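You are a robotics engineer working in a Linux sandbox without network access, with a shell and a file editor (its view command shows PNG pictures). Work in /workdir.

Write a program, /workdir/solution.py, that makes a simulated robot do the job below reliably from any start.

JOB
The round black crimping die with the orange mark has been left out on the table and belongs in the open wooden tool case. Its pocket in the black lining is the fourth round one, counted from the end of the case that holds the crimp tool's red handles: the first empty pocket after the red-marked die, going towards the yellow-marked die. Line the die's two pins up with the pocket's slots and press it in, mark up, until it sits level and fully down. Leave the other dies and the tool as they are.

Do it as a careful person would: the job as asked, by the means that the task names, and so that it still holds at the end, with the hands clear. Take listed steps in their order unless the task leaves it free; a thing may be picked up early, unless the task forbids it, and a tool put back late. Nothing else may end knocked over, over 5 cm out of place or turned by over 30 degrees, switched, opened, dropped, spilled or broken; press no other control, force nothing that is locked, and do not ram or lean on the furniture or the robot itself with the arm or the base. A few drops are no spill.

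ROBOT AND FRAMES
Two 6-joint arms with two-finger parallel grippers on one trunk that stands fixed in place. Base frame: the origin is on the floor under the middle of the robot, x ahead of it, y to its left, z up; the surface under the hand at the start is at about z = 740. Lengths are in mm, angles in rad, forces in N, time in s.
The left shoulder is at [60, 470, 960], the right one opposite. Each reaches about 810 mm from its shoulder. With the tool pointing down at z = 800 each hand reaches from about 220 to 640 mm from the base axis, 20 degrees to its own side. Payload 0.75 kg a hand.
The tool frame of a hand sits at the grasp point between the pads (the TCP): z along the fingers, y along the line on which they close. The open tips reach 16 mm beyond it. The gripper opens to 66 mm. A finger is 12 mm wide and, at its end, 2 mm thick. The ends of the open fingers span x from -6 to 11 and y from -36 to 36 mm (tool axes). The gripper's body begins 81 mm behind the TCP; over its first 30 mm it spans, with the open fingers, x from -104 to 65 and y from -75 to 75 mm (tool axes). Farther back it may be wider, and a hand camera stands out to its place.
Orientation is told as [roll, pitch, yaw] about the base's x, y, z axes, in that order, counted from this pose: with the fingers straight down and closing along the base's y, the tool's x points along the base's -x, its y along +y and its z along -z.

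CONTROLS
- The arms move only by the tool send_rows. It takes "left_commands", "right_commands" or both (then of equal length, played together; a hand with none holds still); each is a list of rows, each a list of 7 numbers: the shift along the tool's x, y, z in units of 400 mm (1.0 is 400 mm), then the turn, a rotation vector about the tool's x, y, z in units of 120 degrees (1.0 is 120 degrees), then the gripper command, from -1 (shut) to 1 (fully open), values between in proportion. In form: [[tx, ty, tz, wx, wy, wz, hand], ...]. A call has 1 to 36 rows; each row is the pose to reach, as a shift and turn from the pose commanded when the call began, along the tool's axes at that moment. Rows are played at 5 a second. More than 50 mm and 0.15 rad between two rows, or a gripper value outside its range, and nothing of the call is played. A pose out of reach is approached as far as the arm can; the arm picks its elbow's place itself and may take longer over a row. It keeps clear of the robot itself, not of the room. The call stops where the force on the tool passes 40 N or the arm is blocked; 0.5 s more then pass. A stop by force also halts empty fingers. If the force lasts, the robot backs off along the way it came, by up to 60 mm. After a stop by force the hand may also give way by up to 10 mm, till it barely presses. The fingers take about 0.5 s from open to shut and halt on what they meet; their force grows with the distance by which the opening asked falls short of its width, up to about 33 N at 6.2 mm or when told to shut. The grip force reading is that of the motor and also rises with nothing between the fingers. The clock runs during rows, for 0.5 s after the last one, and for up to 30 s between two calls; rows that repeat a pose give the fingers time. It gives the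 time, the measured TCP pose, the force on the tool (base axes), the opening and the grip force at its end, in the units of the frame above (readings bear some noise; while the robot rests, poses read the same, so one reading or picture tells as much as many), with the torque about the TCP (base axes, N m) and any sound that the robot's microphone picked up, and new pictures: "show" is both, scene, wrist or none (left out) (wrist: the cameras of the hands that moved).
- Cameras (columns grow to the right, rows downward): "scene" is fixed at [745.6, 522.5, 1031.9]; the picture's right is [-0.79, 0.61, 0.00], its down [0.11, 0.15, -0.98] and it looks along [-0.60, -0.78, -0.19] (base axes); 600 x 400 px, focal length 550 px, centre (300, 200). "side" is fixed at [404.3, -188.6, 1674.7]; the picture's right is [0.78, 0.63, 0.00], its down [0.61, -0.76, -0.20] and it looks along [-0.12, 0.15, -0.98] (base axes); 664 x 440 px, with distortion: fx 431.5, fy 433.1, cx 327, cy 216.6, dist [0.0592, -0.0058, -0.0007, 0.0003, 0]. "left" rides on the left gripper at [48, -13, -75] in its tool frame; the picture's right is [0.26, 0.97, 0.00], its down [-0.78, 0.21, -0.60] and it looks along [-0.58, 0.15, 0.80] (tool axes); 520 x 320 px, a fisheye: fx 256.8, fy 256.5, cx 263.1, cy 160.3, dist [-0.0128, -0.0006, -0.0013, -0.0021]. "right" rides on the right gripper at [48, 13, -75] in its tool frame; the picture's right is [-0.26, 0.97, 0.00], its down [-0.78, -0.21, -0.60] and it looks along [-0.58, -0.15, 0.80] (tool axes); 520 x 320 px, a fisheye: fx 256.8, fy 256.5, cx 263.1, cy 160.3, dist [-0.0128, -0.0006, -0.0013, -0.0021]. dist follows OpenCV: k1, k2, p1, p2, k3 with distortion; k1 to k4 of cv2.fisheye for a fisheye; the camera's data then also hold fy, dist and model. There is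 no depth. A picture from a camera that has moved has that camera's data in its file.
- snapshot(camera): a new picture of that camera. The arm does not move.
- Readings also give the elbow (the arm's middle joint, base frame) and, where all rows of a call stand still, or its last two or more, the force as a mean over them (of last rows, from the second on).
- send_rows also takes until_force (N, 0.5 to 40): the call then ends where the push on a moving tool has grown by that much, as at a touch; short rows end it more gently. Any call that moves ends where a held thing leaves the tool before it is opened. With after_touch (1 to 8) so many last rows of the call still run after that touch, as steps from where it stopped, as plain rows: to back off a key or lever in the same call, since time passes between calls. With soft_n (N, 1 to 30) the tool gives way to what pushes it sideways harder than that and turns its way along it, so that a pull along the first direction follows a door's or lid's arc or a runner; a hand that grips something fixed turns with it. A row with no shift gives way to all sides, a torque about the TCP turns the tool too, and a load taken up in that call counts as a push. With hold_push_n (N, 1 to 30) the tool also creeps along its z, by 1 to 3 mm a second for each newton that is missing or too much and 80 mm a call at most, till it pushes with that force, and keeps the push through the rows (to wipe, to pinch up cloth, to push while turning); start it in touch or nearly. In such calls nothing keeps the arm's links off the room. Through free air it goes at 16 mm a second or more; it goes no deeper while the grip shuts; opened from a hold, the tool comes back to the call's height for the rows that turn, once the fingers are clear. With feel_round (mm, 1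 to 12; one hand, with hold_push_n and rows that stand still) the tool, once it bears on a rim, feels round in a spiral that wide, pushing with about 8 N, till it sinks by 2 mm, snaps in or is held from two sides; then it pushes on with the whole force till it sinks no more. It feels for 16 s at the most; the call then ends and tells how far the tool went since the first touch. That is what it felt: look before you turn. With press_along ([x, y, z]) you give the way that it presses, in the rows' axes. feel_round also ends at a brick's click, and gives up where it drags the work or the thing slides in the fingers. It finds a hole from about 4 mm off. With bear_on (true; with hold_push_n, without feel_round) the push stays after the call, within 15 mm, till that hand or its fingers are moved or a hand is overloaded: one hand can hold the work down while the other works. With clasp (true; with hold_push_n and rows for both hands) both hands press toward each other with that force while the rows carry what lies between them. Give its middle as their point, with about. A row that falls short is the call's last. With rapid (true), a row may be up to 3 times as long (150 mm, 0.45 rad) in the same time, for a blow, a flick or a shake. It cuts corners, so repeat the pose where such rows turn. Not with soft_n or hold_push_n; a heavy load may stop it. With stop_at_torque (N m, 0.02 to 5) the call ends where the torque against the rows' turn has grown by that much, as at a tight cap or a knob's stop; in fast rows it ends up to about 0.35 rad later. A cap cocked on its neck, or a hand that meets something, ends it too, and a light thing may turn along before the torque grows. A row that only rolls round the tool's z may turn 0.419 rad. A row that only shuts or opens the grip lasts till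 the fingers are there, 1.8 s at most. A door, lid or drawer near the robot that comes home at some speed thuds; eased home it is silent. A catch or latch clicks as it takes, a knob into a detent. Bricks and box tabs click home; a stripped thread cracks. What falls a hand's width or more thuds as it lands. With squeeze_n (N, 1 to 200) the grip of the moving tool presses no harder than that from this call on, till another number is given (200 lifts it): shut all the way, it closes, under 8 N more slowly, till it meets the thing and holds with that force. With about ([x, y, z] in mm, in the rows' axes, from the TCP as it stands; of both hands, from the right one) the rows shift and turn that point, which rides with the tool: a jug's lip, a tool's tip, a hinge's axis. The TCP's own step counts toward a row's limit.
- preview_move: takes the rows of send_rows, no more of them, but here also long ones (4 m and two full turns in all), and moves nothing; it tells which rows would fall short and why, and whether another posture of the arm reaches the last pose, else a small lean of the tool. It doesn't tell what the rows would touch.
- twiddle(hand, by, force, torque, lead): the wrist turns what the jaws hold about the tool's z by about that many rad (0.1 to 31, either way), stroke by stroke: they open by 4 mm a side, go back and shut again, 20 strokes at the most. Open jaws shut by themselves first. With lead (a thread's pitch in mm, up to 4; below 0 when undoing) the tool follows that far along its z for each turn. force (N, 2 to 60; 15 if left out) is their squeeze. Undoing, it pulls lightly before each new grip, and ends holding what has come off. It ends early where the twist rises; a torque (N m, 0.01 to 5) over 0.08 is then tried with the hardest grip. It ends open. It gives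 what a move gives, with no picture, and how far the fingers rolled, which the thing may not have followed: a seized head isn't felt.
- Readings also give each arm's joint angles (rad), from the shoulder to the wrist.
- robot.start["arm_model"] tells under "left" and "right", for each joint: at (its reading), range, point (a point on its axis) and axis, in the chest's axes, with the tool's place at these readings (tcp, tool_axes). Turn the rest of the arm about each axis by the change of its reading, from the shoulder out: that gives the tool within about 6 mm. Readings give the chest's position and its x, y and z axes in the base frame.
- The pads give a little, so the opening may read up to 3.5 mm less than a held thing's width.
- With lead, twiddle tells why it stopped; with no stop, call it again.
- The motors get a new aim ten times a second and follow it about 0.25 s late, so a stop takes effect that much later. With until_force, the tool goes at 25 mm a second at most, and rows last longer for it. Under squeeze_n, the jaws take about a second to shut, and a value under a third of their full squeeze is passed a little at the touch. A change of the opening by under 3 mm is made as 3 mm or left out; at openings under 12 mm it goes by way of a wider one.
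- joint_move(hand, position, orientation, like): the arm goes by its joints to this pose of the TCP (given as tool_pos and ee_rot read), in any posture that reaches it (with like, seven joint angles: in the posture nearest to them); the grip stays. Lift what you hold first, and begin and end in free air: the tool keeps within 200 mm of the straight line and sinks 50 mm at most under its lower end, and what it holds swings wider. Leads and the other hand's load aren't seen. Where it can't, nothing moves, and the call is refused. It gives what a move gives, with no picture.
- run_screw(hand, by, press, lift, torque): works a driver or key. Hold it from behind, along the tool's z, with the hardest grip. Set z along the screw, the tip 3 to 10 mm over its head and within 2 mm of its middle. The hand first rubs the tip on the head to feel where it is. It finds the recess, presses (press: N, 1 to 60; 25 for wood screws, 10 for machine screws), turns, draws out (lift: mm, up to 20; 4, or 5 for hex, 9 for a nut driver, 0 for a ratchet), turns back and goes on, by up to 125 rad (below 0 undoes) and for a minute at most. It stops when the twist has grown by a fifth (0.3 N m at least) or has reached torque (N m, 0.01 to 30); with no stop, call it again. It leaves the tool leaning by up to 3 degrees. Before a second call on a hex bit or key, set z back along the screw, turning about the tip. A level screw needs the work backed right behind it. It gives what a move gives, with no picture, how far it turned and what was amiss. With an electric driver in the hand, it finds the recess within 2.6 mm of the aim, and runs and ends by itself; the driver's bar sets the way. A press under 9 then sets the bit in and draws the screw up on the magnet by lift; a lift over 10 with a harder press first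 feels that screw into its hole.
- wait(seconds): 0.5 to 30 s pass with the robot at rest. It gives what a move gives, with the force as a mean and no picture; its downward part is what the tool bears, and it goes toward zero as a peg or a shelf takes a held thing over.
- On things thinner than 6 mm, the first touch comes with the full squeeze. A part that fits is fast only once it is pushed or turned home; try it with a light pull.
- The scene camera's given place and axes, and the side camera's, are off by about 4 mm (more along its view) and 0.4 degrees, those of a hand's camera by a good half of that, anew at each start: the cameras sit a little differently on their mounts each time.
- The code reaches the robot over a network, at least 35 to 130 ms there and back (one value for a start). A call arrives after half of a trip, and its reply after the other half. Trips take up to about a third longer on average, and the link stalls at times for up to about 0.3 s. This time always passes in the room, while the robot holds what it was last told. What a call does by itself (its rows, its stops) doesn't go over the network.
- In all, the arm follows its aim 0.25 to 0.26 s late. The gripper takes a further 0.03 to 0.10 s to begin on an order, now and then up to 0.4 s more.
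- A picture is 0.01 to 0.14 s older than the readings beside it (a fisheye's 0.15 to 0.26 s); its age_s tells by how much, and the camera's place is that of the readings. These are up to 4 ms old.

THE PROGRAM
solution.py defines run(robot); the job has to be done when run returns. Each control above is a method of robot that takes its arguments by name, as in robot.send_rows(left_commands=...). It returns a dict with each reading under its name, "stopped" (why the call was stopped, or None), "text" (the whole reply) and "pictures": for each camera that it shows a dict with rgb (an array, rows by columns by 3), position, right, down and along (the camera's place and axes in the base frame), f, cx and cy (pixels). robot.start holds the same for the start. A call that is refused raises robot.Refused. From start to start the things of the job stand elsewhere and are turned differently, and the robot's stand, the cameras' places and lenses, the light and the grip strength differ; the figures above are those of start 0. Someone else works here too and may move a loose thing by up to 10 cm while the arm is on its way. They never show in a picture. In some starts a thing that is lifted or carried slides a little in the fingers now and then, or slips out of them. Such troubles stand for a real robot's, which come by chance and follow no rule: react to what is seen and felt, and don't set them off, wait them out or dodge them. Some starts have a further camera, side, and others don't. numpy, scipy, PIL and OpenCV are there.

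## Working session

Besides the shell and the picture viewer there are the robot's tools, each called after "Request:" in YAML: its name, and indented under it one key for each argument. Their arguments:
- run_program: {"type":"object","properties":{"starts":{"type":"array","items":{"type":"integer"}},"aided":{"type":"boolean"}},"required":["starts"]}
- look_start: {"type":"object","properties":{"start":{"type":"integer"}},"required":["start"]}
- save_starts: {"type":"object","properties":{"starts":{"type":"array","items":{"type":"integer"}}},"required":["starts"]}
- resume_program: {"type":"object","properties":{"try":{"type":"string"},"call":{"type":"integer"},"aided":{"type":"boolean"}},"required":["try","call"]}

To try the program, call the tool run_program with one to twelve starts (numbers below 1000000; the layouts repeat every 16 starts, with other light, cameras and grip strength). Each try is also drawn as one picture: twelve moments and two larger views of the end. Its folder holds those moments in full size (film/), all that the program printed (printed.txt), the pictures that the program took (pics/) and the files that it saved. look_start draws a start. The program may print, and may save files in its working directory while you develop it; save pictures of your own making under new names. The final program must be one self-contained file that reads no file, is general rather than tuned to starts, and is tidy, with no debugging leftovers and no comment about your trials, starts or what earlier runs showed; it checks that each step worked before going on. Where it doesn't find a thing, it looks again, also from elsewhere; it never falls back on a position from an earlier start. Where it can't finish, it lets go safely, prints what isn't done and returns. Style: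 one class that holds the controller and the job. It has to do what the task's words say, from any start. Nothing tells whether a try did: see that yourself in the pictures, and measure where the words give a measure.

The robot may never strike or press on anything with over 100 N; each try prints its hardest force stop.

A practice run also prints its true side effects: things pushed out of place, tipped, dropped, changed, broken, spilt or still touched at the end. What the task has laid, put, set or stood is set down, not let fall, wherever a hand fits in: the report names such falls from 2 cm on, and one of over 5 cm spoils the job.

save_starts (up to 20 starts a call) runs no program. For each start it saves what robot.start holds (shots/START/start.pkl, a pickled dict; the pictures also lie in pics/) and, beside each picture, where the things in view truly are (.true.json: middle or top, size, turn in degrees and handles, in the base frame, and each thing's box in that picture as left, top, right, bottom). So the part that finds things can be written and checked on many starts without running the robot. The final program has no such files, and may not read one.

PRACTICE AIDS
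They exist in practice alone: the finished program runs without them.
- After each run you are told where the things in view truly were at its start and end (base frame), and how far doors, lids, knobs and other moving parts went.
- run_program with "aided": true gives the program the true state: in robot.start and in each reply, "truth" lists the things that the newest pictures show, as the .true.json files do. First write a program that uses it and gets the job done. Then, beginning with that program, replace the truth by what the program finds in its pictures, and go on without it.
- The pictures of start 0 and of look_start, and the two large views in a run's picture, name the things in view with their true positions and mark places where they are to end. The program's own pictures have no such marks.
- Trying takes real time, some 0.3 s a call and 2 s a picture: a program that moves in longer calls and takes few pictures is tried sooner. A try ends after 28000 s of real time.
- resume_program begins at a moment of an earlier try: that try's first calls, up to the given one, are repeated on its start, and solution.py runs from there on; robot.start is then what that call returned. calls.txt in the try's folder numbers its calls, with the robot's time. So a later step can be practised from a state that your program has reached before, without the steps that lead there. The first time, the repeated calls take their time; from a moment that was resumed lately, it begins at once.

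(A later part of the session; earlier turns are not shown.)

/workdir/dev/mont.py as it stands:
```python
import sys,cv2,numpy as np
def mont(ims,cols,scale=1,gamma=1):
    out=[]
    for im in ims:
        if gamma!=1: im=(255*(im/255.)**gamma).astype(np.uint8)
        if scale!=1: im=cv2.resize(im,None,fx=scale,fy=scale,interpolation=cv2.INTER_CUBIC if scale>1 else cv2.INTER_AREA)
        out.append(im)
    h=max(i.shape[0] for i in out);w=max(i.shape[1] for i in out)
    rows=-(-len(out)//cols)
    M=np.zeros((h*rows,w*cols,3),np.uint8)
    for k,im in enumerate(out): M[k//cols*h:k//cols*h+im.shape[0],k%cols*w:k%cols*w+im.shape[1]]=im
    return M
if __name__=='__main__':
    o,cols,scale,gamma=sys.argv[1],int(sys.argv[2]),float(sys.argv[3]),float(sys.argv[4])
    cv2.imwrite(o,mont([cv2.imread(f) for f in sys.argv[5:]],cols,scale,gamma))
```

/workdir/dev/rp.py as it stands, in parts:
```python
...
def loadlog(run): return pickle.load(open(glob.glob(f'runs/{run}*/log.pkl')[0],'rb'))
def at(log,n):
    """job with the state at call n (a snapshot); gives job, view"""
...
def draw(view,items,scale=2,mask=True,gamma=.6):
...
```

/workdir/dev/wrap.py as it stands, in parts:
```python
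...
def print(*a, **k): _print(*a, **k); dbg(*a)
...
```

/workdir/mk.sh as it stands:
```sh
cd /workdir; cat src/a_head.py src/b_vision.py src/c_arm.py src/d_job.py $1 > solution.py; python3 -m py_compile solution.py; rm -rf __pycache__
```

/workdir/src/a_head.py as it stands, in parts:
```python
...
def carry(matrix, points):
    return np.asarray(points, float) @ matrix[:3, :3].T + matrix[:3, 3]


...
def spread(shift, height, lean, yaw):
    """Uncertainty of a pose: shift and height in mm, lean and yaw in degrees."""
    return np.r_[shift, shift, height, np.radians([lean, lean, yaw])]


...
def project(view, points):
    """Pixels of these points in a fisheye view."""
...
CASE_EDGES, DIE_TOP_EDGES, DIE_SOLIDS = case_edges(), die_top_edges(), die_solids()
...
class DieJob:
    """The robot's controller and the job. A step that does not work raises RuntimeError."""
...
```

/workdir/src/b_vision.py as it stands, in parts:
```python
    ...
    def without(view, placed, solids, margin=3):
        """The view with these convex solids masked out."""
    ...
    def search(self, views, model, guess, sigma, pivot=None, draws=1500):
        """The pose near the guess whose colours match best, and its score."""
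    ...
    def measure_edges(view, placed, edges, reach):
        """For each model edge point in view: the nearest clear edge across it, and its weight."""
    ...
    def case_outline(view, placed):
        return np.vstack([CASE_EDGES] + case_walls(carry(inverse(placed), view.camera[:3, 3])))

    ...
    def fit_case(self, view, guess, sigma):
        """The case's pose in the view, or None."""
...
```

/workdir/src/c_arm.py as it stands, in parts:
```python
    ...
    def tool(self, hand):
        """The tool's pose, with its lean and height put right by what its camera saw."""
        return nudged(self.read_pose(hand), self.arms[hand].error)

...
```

View /workdir/dev/m2014b.png

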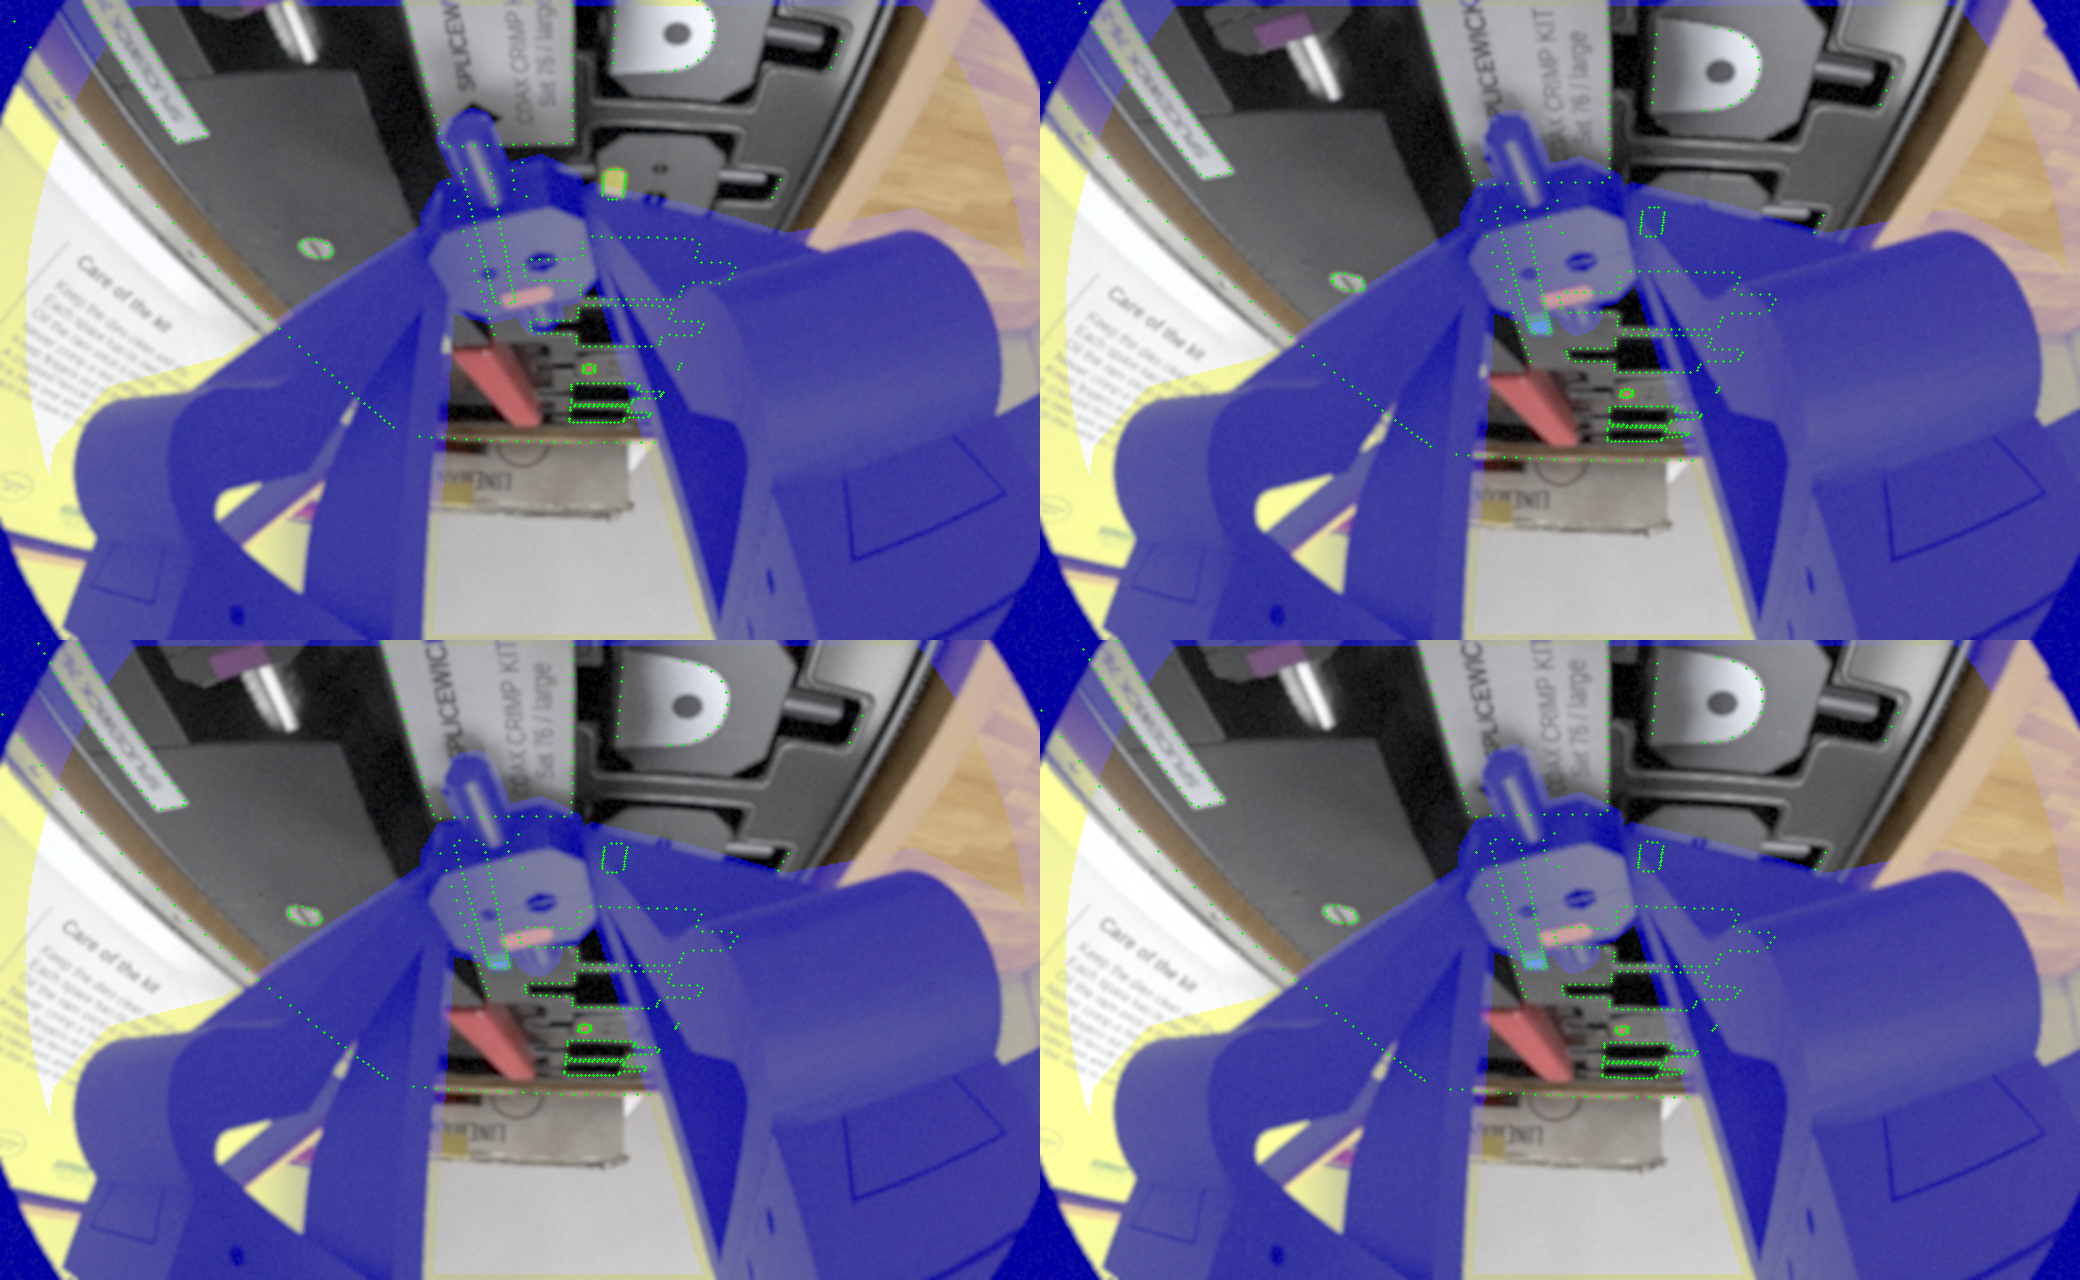

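```bash
cd /workdir && cat > dev/sh3.py <<'EOF'
exec(open('dev/rp.py').read())
DieJob.say=lambda *a:None
ims=[]
for run,n in (('027_start2014',51),('027_start2014',73),('016_start29',97),('016_start20',82)):
    log=loadlog(run); j,v=at(log,n); masked=v
    if v.hand in j.held: masked=j.without(v,v.tool@j.held[v.hand],DIE_SOLIDS)
    elif j.die is not None: masked=j.without(v,j.case[v.hand]@j.die,DIE_SOLIDS)
    fit=j.fit_case(masked,j.case[v.hand],spread(4,4,2,2))
    pts,found,across,w=j.measure_edges(masked,fit.pose,j.case_outline(masked,fit.pose),2)
    px=project(masked,carry(fit.pose,pts)); miss=((px-found)*across).sum(1)
    print(run,n,fit.share,'median',np.median(miss[w>0]),'w0',(w==0).mean(),'f',v.focal,v.centre,v.dist)
    im=draw(masked,[],mask=False)
    for p,a,m,ww in zip(px,across,miss,w):
        p=(p+.5)*2-.5
        c=(255,0,255) if ww==0 else (0,255,0) if abs(m-np.median(miss[w>0]))<.8 else (0,0,255) if m>0 else (255,128,0)
        cv2.circle(im,tuple(int(round(x)) for x in p),2,c,-1)
    ims.append(im)
cv2.imwrite('dev/m2014c.png',np.vstack([np.hstack(ims[:2]),np.hstack(ims[2:])]))
EOF
python3 dev/sh3.py; ls shots | tr '\n' ' '
```

```text
027_start2014 51 0.7344827586206897 median 0.5358509763844426 w0 0.11724137931034483 f [256.8 256.5] [263.1 160.3] [-0.0128, -0.0006, -0.0013, -0.0021]
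027_start2014 73 0.8 median 0.554740848701377 w0 0.08095238095238096 f [256.8 256.5] [263.1 160.3] [-0.0128, -0.0006, -0.0013, -0.0021]
016_start29 97 0.7475728155339806 median 0.5924503702038064 w0 0.0825242718446602 f [256.8 256.5] [263.1 160.3] [-0.0128, -0.0006, -0.0013, -0.0021]
016_start20 82 0.8879310344827587 median 0.2896182396583247 w0 0.004310344827586207 f [256.8 256.5] [263.1 160.3] [-0.0128, -0.0006, -0.0013, -0.0021]
0 1 10 11 12 13 14 15 2 3 4 5 6 7 8 9 
```

View /workdir/dev/m2014c.png

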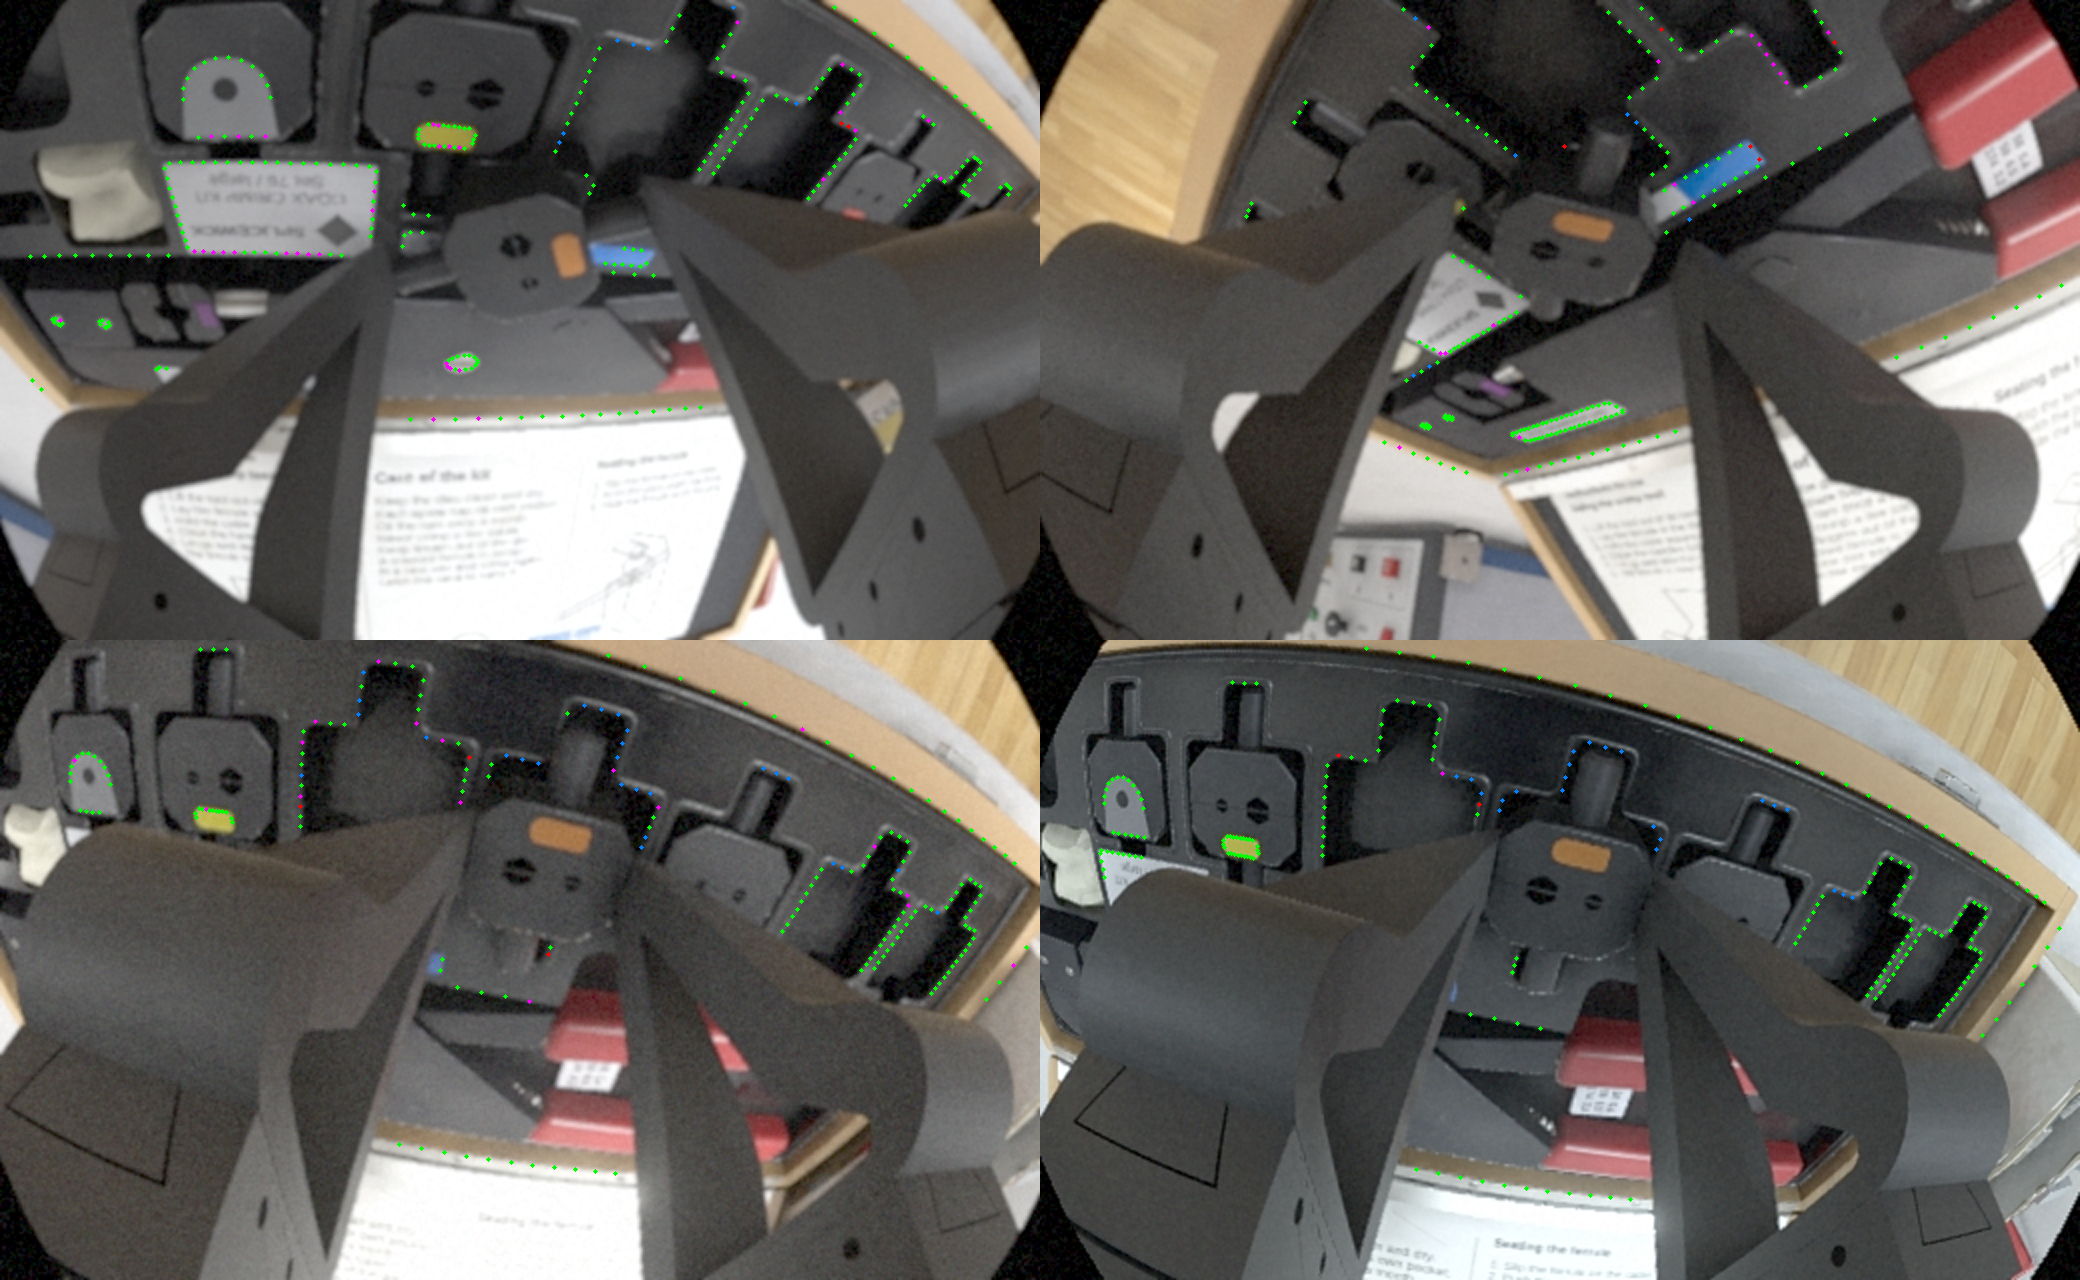

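Request:
save_starts:
  starts: [3000,3001,3002,3003,3004,3005,3006,3007,3008,3009,3010,3011,3012,3013,3014,3015,3016,3017,3018,3019]

```text
shots/3000: start.pkl, pics/000_scene.true.json, pics/000_right.true.json, pics/000_left.true.json, pics/000_side.true.json
shots/3001: start.pkl, pics/000_scene.true.json, pics/000_right.true.json, pics/000_left.true.json, pics/000_side.true.json
shots/3002: start.pkl, pics/000_scene.true.json, pics/000_right.true.json, pics/000_left.true.json, pics/000_side.true.json
shots/3003: start.pkl, pics/000_scene.true.json, pics/000_right.true.json, pics/000_left.true.json, pics/000_side.true.json
shots/3004: start.pkl, pics/000_scene.true.json, pics/000_right.true.json, pics/000_left.true.json, pics/000_side.true.json
shots/3005: start.pkl, pics/000_scene.true.json, pics/000_right.true.json, pics/000_left.true.json, pics/000_side.true.json
shots/3006: start.pkl, pics/000_scene.true.json, pics/000_right.true.json, pics/000_left.true.json, pics/000_side.true.json
shots/3007: start.pkl, pics/000_scene.true.json, pics/000_right.true.json, pics/000_left.true.json, pics/000_side.true.json
shots/3008: start.pkl, pics/000_scene.true.json, pics/000_right.true.json, pics/000_left.true.json, pics/000_side.true.json
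shots/3009: start.pkl, pics/000_scene.true.json, pics/000_right.true.json, pics/000_left.true.json, pics/000_side.true.json
shots/3010: start.pkl, pics/000_scene.true.json, pics/000_right.true.json, pics/000_left.true.json, pics/000_side.true.json
shots/3011: start.pkl, pics/000_scene.true.json, pics/000_right.true.json, pics/000_left.true.json, pics/000_side.true.json
shots/3012: start.pkl, pics/000_scene.true.json, pics/000_right.true.json, pics/000_left.true.json, pics/000_side.true.json
shots/3013: start.pkl, pics/000_scene.true.json, pics/000_right.true.json, pics/000_left.true.json, pics/000_side.true.json
shots/3014: start.pkl, pics/000_scene.true.json, pics/000_right.true.json, pics/000_left.true.json, pics/000_side.true.json
shots/3015: start.pkl, pics/000_scene.true.json, pics/000_right.true.json, pics/000_left.true.json, pics/000_side.true.json
shots/3016: start.pkl, pics/000_scene.true.json, pics/000_right.true.json, pics/000_left.true.json, pics/000_side.true.json
shots/3017: start.pkl, pics/000_scene.true.json, pics/000_right.true.json, pics/000_left.true.json, pics/000_side.true.json
shots/3018: start.pkl, pics/000_scene.true.json, pics/000_right.true.json, pics/000_left.true.json, pics/000_side.true.json
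shots/3019: start.pkl, pics/000_scene.true.json, pics/000_right.true.json, pics/000_left.true.json, pics/000_side.true.json
```

Request:
save_starts:
  starts: [3020,3021,3022,3023,3024,3025,3026,3027,3028,3029,3030,3031,3032,3033,3034,3035,3036,3037,3038,3039]

```text
shots/3020: start.pkl, pics/000_scene.true.json, pics/000_right.true.json, pics/000_left.true.json, pics/000_side.true.json
shots/3021: start.pkl, pics/000_scene.true.json, pics/000_right.true.json, pics/000_left.true.json, pics/000_side.true.json
shots/3022: start.pkl, pics/000_scene.true.json, pics/000_right.true.json, pics/000_left.true.json, pics/000_side.true.json
shots/3023: start.pkl, pics/000_scene.true.json, pics/000_right.true.json, pics/000_left.true.json, pics/000_side.true.json
shots/3024: start.pkl, pics/000_scene.true.json, pics/000_right.true.json, pics/000_left.true.json, pics/000_side.true.json
shots/3025: start.pkl, pics/000_scene.true.json, pics/000_right.true.json, pics/000_left.true.json, pics/000_side.true.json
shots/3026: start.pkl, pics/000_scene.true.json, pics/000_right.true.json, pics/000_left.true.json, pics/000_side.true.json
shots/3027: start.pkl, pics/000_scene.true.json, pics/000_right.true.json, pics/000_left.true.json, pics/000_side.true.json
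shots/3028: start.pkl, pics/000_scene.true.json, pics/000_right.true.json, pics/000_left.true.json, pics/000_side.true.json
shots/3029: start.pkl, pics/000_scene.true.json, pics/000_right.true.json, pics/000_left.true.json, pics/000_side.true.json
shots/3030: start.pkl, pics/000_scene.true.json, pics/000_right.true.json, pics/000_left.true.json, pics/000_side.true.json
shots/3031: start.pkl, pics/000_scene.true.json, pics/000_right.true.json, pics/000_left.true.json, pics/000_side.true.json
shots/3032: start.pkl, pics/000_scene.true.json, pics/000_right.true.json, pics/000_left.true.json, pics/000_side.true.json
shots/3033: start.pkl, pics/000_scene.true.json, pics/000_right.true.json, pics/000_left.true.json, pics/000_side.true.json
shots/3034: start.pkl, pics/000_scene.true.json, pics/000_right.true.json, pics/000_left.true.json, pics/000_side.true.json
shots/3035: start.pkl, pics/000_scene.true.json, pics/000_right.true.json, pics/000_left.true.json, pics/000_side.true.json
shots/3036: start.pkl, pics/000_scene.true.json, pics/000_right.true.json, pics/000_left.true.json, pics/000_side.true.json
shots/3037: start.pkl, pics/000_scene.true.json, pics/000_right.true.json, pics/000_left.true.json, pics/000_side.true.json
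shots/3038: start.pkl, pics/000_scene.true.json, pics/000_right.true.json, pics/000_left.true.json, pics/000_side.true.json
shots/3039: start.pkl, pics/000_scene.true.json, pics/000_right.true.json, pics/000_left.true.json, pics/000_side.true.json
```

Request:
save_starts:
  starts: [3040,3041,3042,3043,3044,3045,3046,3047,3048,3049,3050,3051,3052,3053,3054,3055,3056,3057,3058,3059]

```text
shots/3040: start.pkl, pics/000_scene.true.json, pics/000_right.true.json, pics/000_left.true.json, pics/000_side.true.json
shots/3041: start.pkl, pics/000_scene.true.json, pics/000_right.true.json, pics/000_left.true.json, pics/000_side.true.json
shots/3042: start.pkl, pics/000_scene.true.json, pics/000_right.true.json, pics/000_left.true.json, pics/000_side.true.json
shots/3043: start.pkl, pics/000_scene.true.json, pics/000_right.true.json, pics/000_left.true.json, pics/000_side.true.json
shots/3044: start.pkl, pics/000_scene.true.json, pics/000_right.true.json, pics/000_left.true.json, pics/000_side.true.json
shots/3045: start.pkl, pics/000_scene.true.json, pics/000_right.true.json, pics/000_left.true.json, pics/000_side.true.json
shots/3046: start.pkl, pics/000_scene.true.json, pics/000_right.true.json, pics/000_left.true.json, pics/000_side.true.json
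shots/3047: start.pkl, pics/000_scene.true.json, pics/000_right.true.json, pics/000_left.true.json, pics/000_side.true.json
shots/3048: start.pkl, pics/000_scene.true.json, pics/000_right.true.json, pics/000_left.true.json, pics/000_side.true.json
shots/3049: start.pkl, pics/000_scene.true.json, pics/000_right.true.json, pics/000_left.true.json, pics/000_side.true.json
shots/3050: start.pkl, pics/000_scene.true.json, pics/000_right.true.json, pics/000_left.true.json, pics/000_side.true.json
shots/3051: start.pkl, pics/000_scene.true.json, pics/000_right.true.json, pics/000_left.true.json, pics/000_side.true.json
shots/3052: start.pkl, pics/000_scene.true.json, pics/000_right.true.json, pics/000_left.true.json, pics/000_side.true.json
shots/3053: start.pkl, pics/000_scene.true.json, pics/000_right.true.json, pics/000_left.true.json, pics/000_side.true.json
shots/3054: start.pkl, pics/000_scene.true.json, pics/000_right.true.json, pics/000_left.true.json, pics/000_side.true.json
shots/3055: start.pkl, pics/000_scene.true.json, pics/000_right.true.json, pics/000_left.true.json, pics/000_side.true.json
shots/3056: start.pkl, pics/000_scene.true.json, pics/000_right.true.json, pics/000_left.true.json, pics/000_side.true.json
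shots/3057: start.pkl, pics/000_scene.true.json, pics/000_right.true.json, pics/000_left.true.json, pics/000_side.true.json
shots/3058: start.pkl, pics/000_scene.true.json, pics/000_right.true.json, pics/000_left.true.json, pics/000_side.true.json
shots/3059: start.pkl, pics/000_scene.true.json, pics/000_right.true.json, pics/000_left.true.json, pics/000_side.true.json
```

```bash
cd /workdir && cat > dev/qual.py <<'EOF'
import glob,cv2,numpy as np,re,pickle
np.set_printoptions(suppress=True,precision=2,linewidth=200)
D={}
for d in sorted(glob.glob('runs/0*_start*'))+sorted(glob.glob('shots/*')):
    s=int(re.search(r'(\d+)$',d).group(1))
    if d.startswith('runs') and not d[5:8] in('016','022','023','026'): continue
    for h in ('left','right'):
        im=cv2.imread(f'{d}/pics/000_{h}.png')
        if im is None: continue
        g=im.astype(np.float32).mean(2)
        def grad(sig):
            b=cv2.GaussianBlur(g,(0,0),sig); return np.hypot(cv2.Sobel(b,5,1,0),cv2.Sobel(b,5,0,1))
        a,b=grad(.6),grad(2.0)
        m=np.zeros(g.shape,bool); m[100:300,90:430]=True
        r=(b>=cv2.dilate(b,np.ones((1,5)))-1e-3)&m&(b>np.percentile(b[m],97))
        q=np.median(a[r]/b[r])
        sig=np.sqrt(max((4-.36*q*q)/(q*q-1),0))
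        hp=g-cv2.GaussianBlur(g,(0,0),1.5); fl=(b<np.percentile(b[m],30))&m
        dark=fl&(g<90)
        bright=im[(g>np.percentile(g,60))&(g<235)].reshape(-1,3).mean(0)
        D[s,h]=(sig,1.48*np.median(np.abs(hp[dark])),np.median(g[dark]),bright[2]/bright[0],bright[1]/np.sqrt(bright[0]*bright[2]))
K=list(D); A=np.array([D[k] for k in K])
print(len(K)); print(np.percentile(A,[0,5,25,50,75,95,100],axis=0))
for c,name,sg in((0,'blur',-1),(1,'noise',-1),(2,'dark',1),(3,'warm',-1),(3,'cold',1),(4,'green',-1),(4,'magenta',1)):
    print(name,[(K[i][0],K[i][1][0],round(float(A[i,c]),2)) for i in np.argsort(sg*A[:,c])[:10]])
for s in(2014,29,20): print(s,np.array(D[s,'left']),np.array(D[s,'right']))
pickle.dump(D,open('dev/qual.pkl','wb'))
EOF
python3 dev/qual.py
```

```text
216
[[ 0.71  0.52 17.33  0.92  0.99]
 [ 0.74  0.56 30.33  0.99  1.  ]
 [ 0.83  0.71 34.67  1.08  1.01]
 [ 0.91  1.01 38.17  1.18  1.02]
 [ 0.99  1.38 41.42  1.3   1.04]
 [ 1.16  1.96 47.08  1.43  1.05]
 [ 1.29  2.15 56.5   1.54  1.08]]
blur [(2014, 'r', 1.29), (3037, 'l', 1.27), (3019, 'r', 1.25), (3006, 'l', 1.23), (3021, 'l', 1.21), (2014, 'l', 1.21), (1018, 'r', 1.2), (1018, 'l', 1.19), (2027, 'l', 1.18), (3007, 'r', 1.18)]
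noise [(3041, 'l', 2.15), (3008, 'l', 2.13), (3005, 'r', 2.08), (3059, 'l', 2.06), (3006, 'l', 2.05), (2003, 'l', 2.04), (29, 'l', 2.03), (12, 'r', 2.01), (3036, 'l', 1.99), (2010, 'r', 1.99)]
dark [(9, 'l', 17.33), (3006, 'l', 25.0), (3022, 'l', 27.33), (3018, 'l', 28.0), (2010, 'l', 28.33), (3015, 'l', 28.67), (1015, 'l', 28.67), (28, 'l', 28.67), (24, 'l', 30.0), (3033, 'l', 30.0)]
warm [(3009, 'l', 1.54), (2005, 'l', 1.49), (2006, 'l', 1.49), (1014, 'l', 1.48), (3, 'l', 1.48), (15, 'l', 1.47), (3050, 'l', 1.46), (6, 'l', 1.44), (3003, 'l', 1.44), (1023, 'l', 1.44)]
cold [(3035, 'r', 0.92), (3037, 'r', 0.95), (3052, 'r', 0.96), (1, 'r', 0.96), (1008, 'r', 0.96), (3031, 'r', 0.97), (3044, 'r', 0.97), (9, 'r', 0.98), (3014, 'r', 0.98), (5, 'r', 0.99)]
green [(6, 'l', 1.08), (2030, 'l', 1.07), (1014, 'l', 1.07), (2003, 'l', 1.07), (3019, 'l', 1.06), (3046, 'l', 1.06), (3009, 'l', 1.06), (3006, 'l', 1.06), (15, 'l', 1.06), (3023, 'l', 1.06)]
magenta [(3050, 'r', 0.99), (3037, 'r', 0.99), (3041, 'r', 0.99), (1008, 'r', 0.99), (1011, 'r', 0.99), (9, 'r', 0.99), (3012, 'r', 0.99), (3010, 'r', 1.0), (3046, 'r', 1.0), (3005, 'r', 1.0)]
2014 [ 1.21  1.28 30.33  1.27  1.03] [ 1.29  0.88 40.    1.1   1.  ]
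29 [ 1.13  2.03 33.33  1.29  1.03] [ 1.01  1.33 39.    1.19  1.02]
20 [ 0.82  1.2  35.67  1.1   1.04] [ 0.86  0.82 35.33  1.14  1.03]
```

```bash
cd /workdir && cp -r src dev/src_026 && grep -n "def fit_case" -A22 src/b_vision.py
```

```text
181:    def fit_case(self, view, guess, sigma):
182-        """The case's pose in the view, or None."""
183-        pivot = np.r_[view.tool[:2, 3], guess[2, 3]]
184-        pivot = carry(guess, np.clip(carry(inverse(guess), pivot), (0, -150, 0), (60, 80, 0)))
185-        points, colours = self.case_colours
186-        shown = self.in_sight(view, carry(guess, points))
187-        if shown.sum() < 40:
188-            return None
189-        best = None
190-        for width in (1, 1, 2, 3):
191-            rough, score = self.search([view], (points[shown], colours[shown]), guess, width * sigma, pivot)
192-            fit = self.refine([view], self.case_outline, rough, spread(5, 8, 4, 3), (6, 4, 3, 2, 1.5), pivot)
193-            fit.score = score
194-            if score > 0.45 and fit.count > 50 and fit.share > (best.share if best else 0.62):
195-                best = fit
196-            if best and best.share > 0.72:
197-                break
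198-        return best
199-
200-    @staticmethod
201-    def hue_at(view, placed, point):
202-        """Hue in degrees at a point of a model, or None where it is hidden or colourless."""
203-        pixel = project(view, carry(placed, point))[None, None]
```

```bash
cd /workdir && python3 - <<'EOF'
p='src/b_vision.py'; s=open(p).read()
s=s.replace("""            if score > 0.45 and fit.count > 50 and fit.share > (best.share if best else 0.62):
""","""            # A blurred picture loses edges, so fewer will do where the colours match well.
            least = best.share if best else 0.48 if score > 0.7 else 0.62
            if score > 0.45 and fit.count > 50 and fit.share > least:
""")
open(p,'w').write(s)
EOF
bash mk.sh dev/wrap.py
```

```text
(no output)
```

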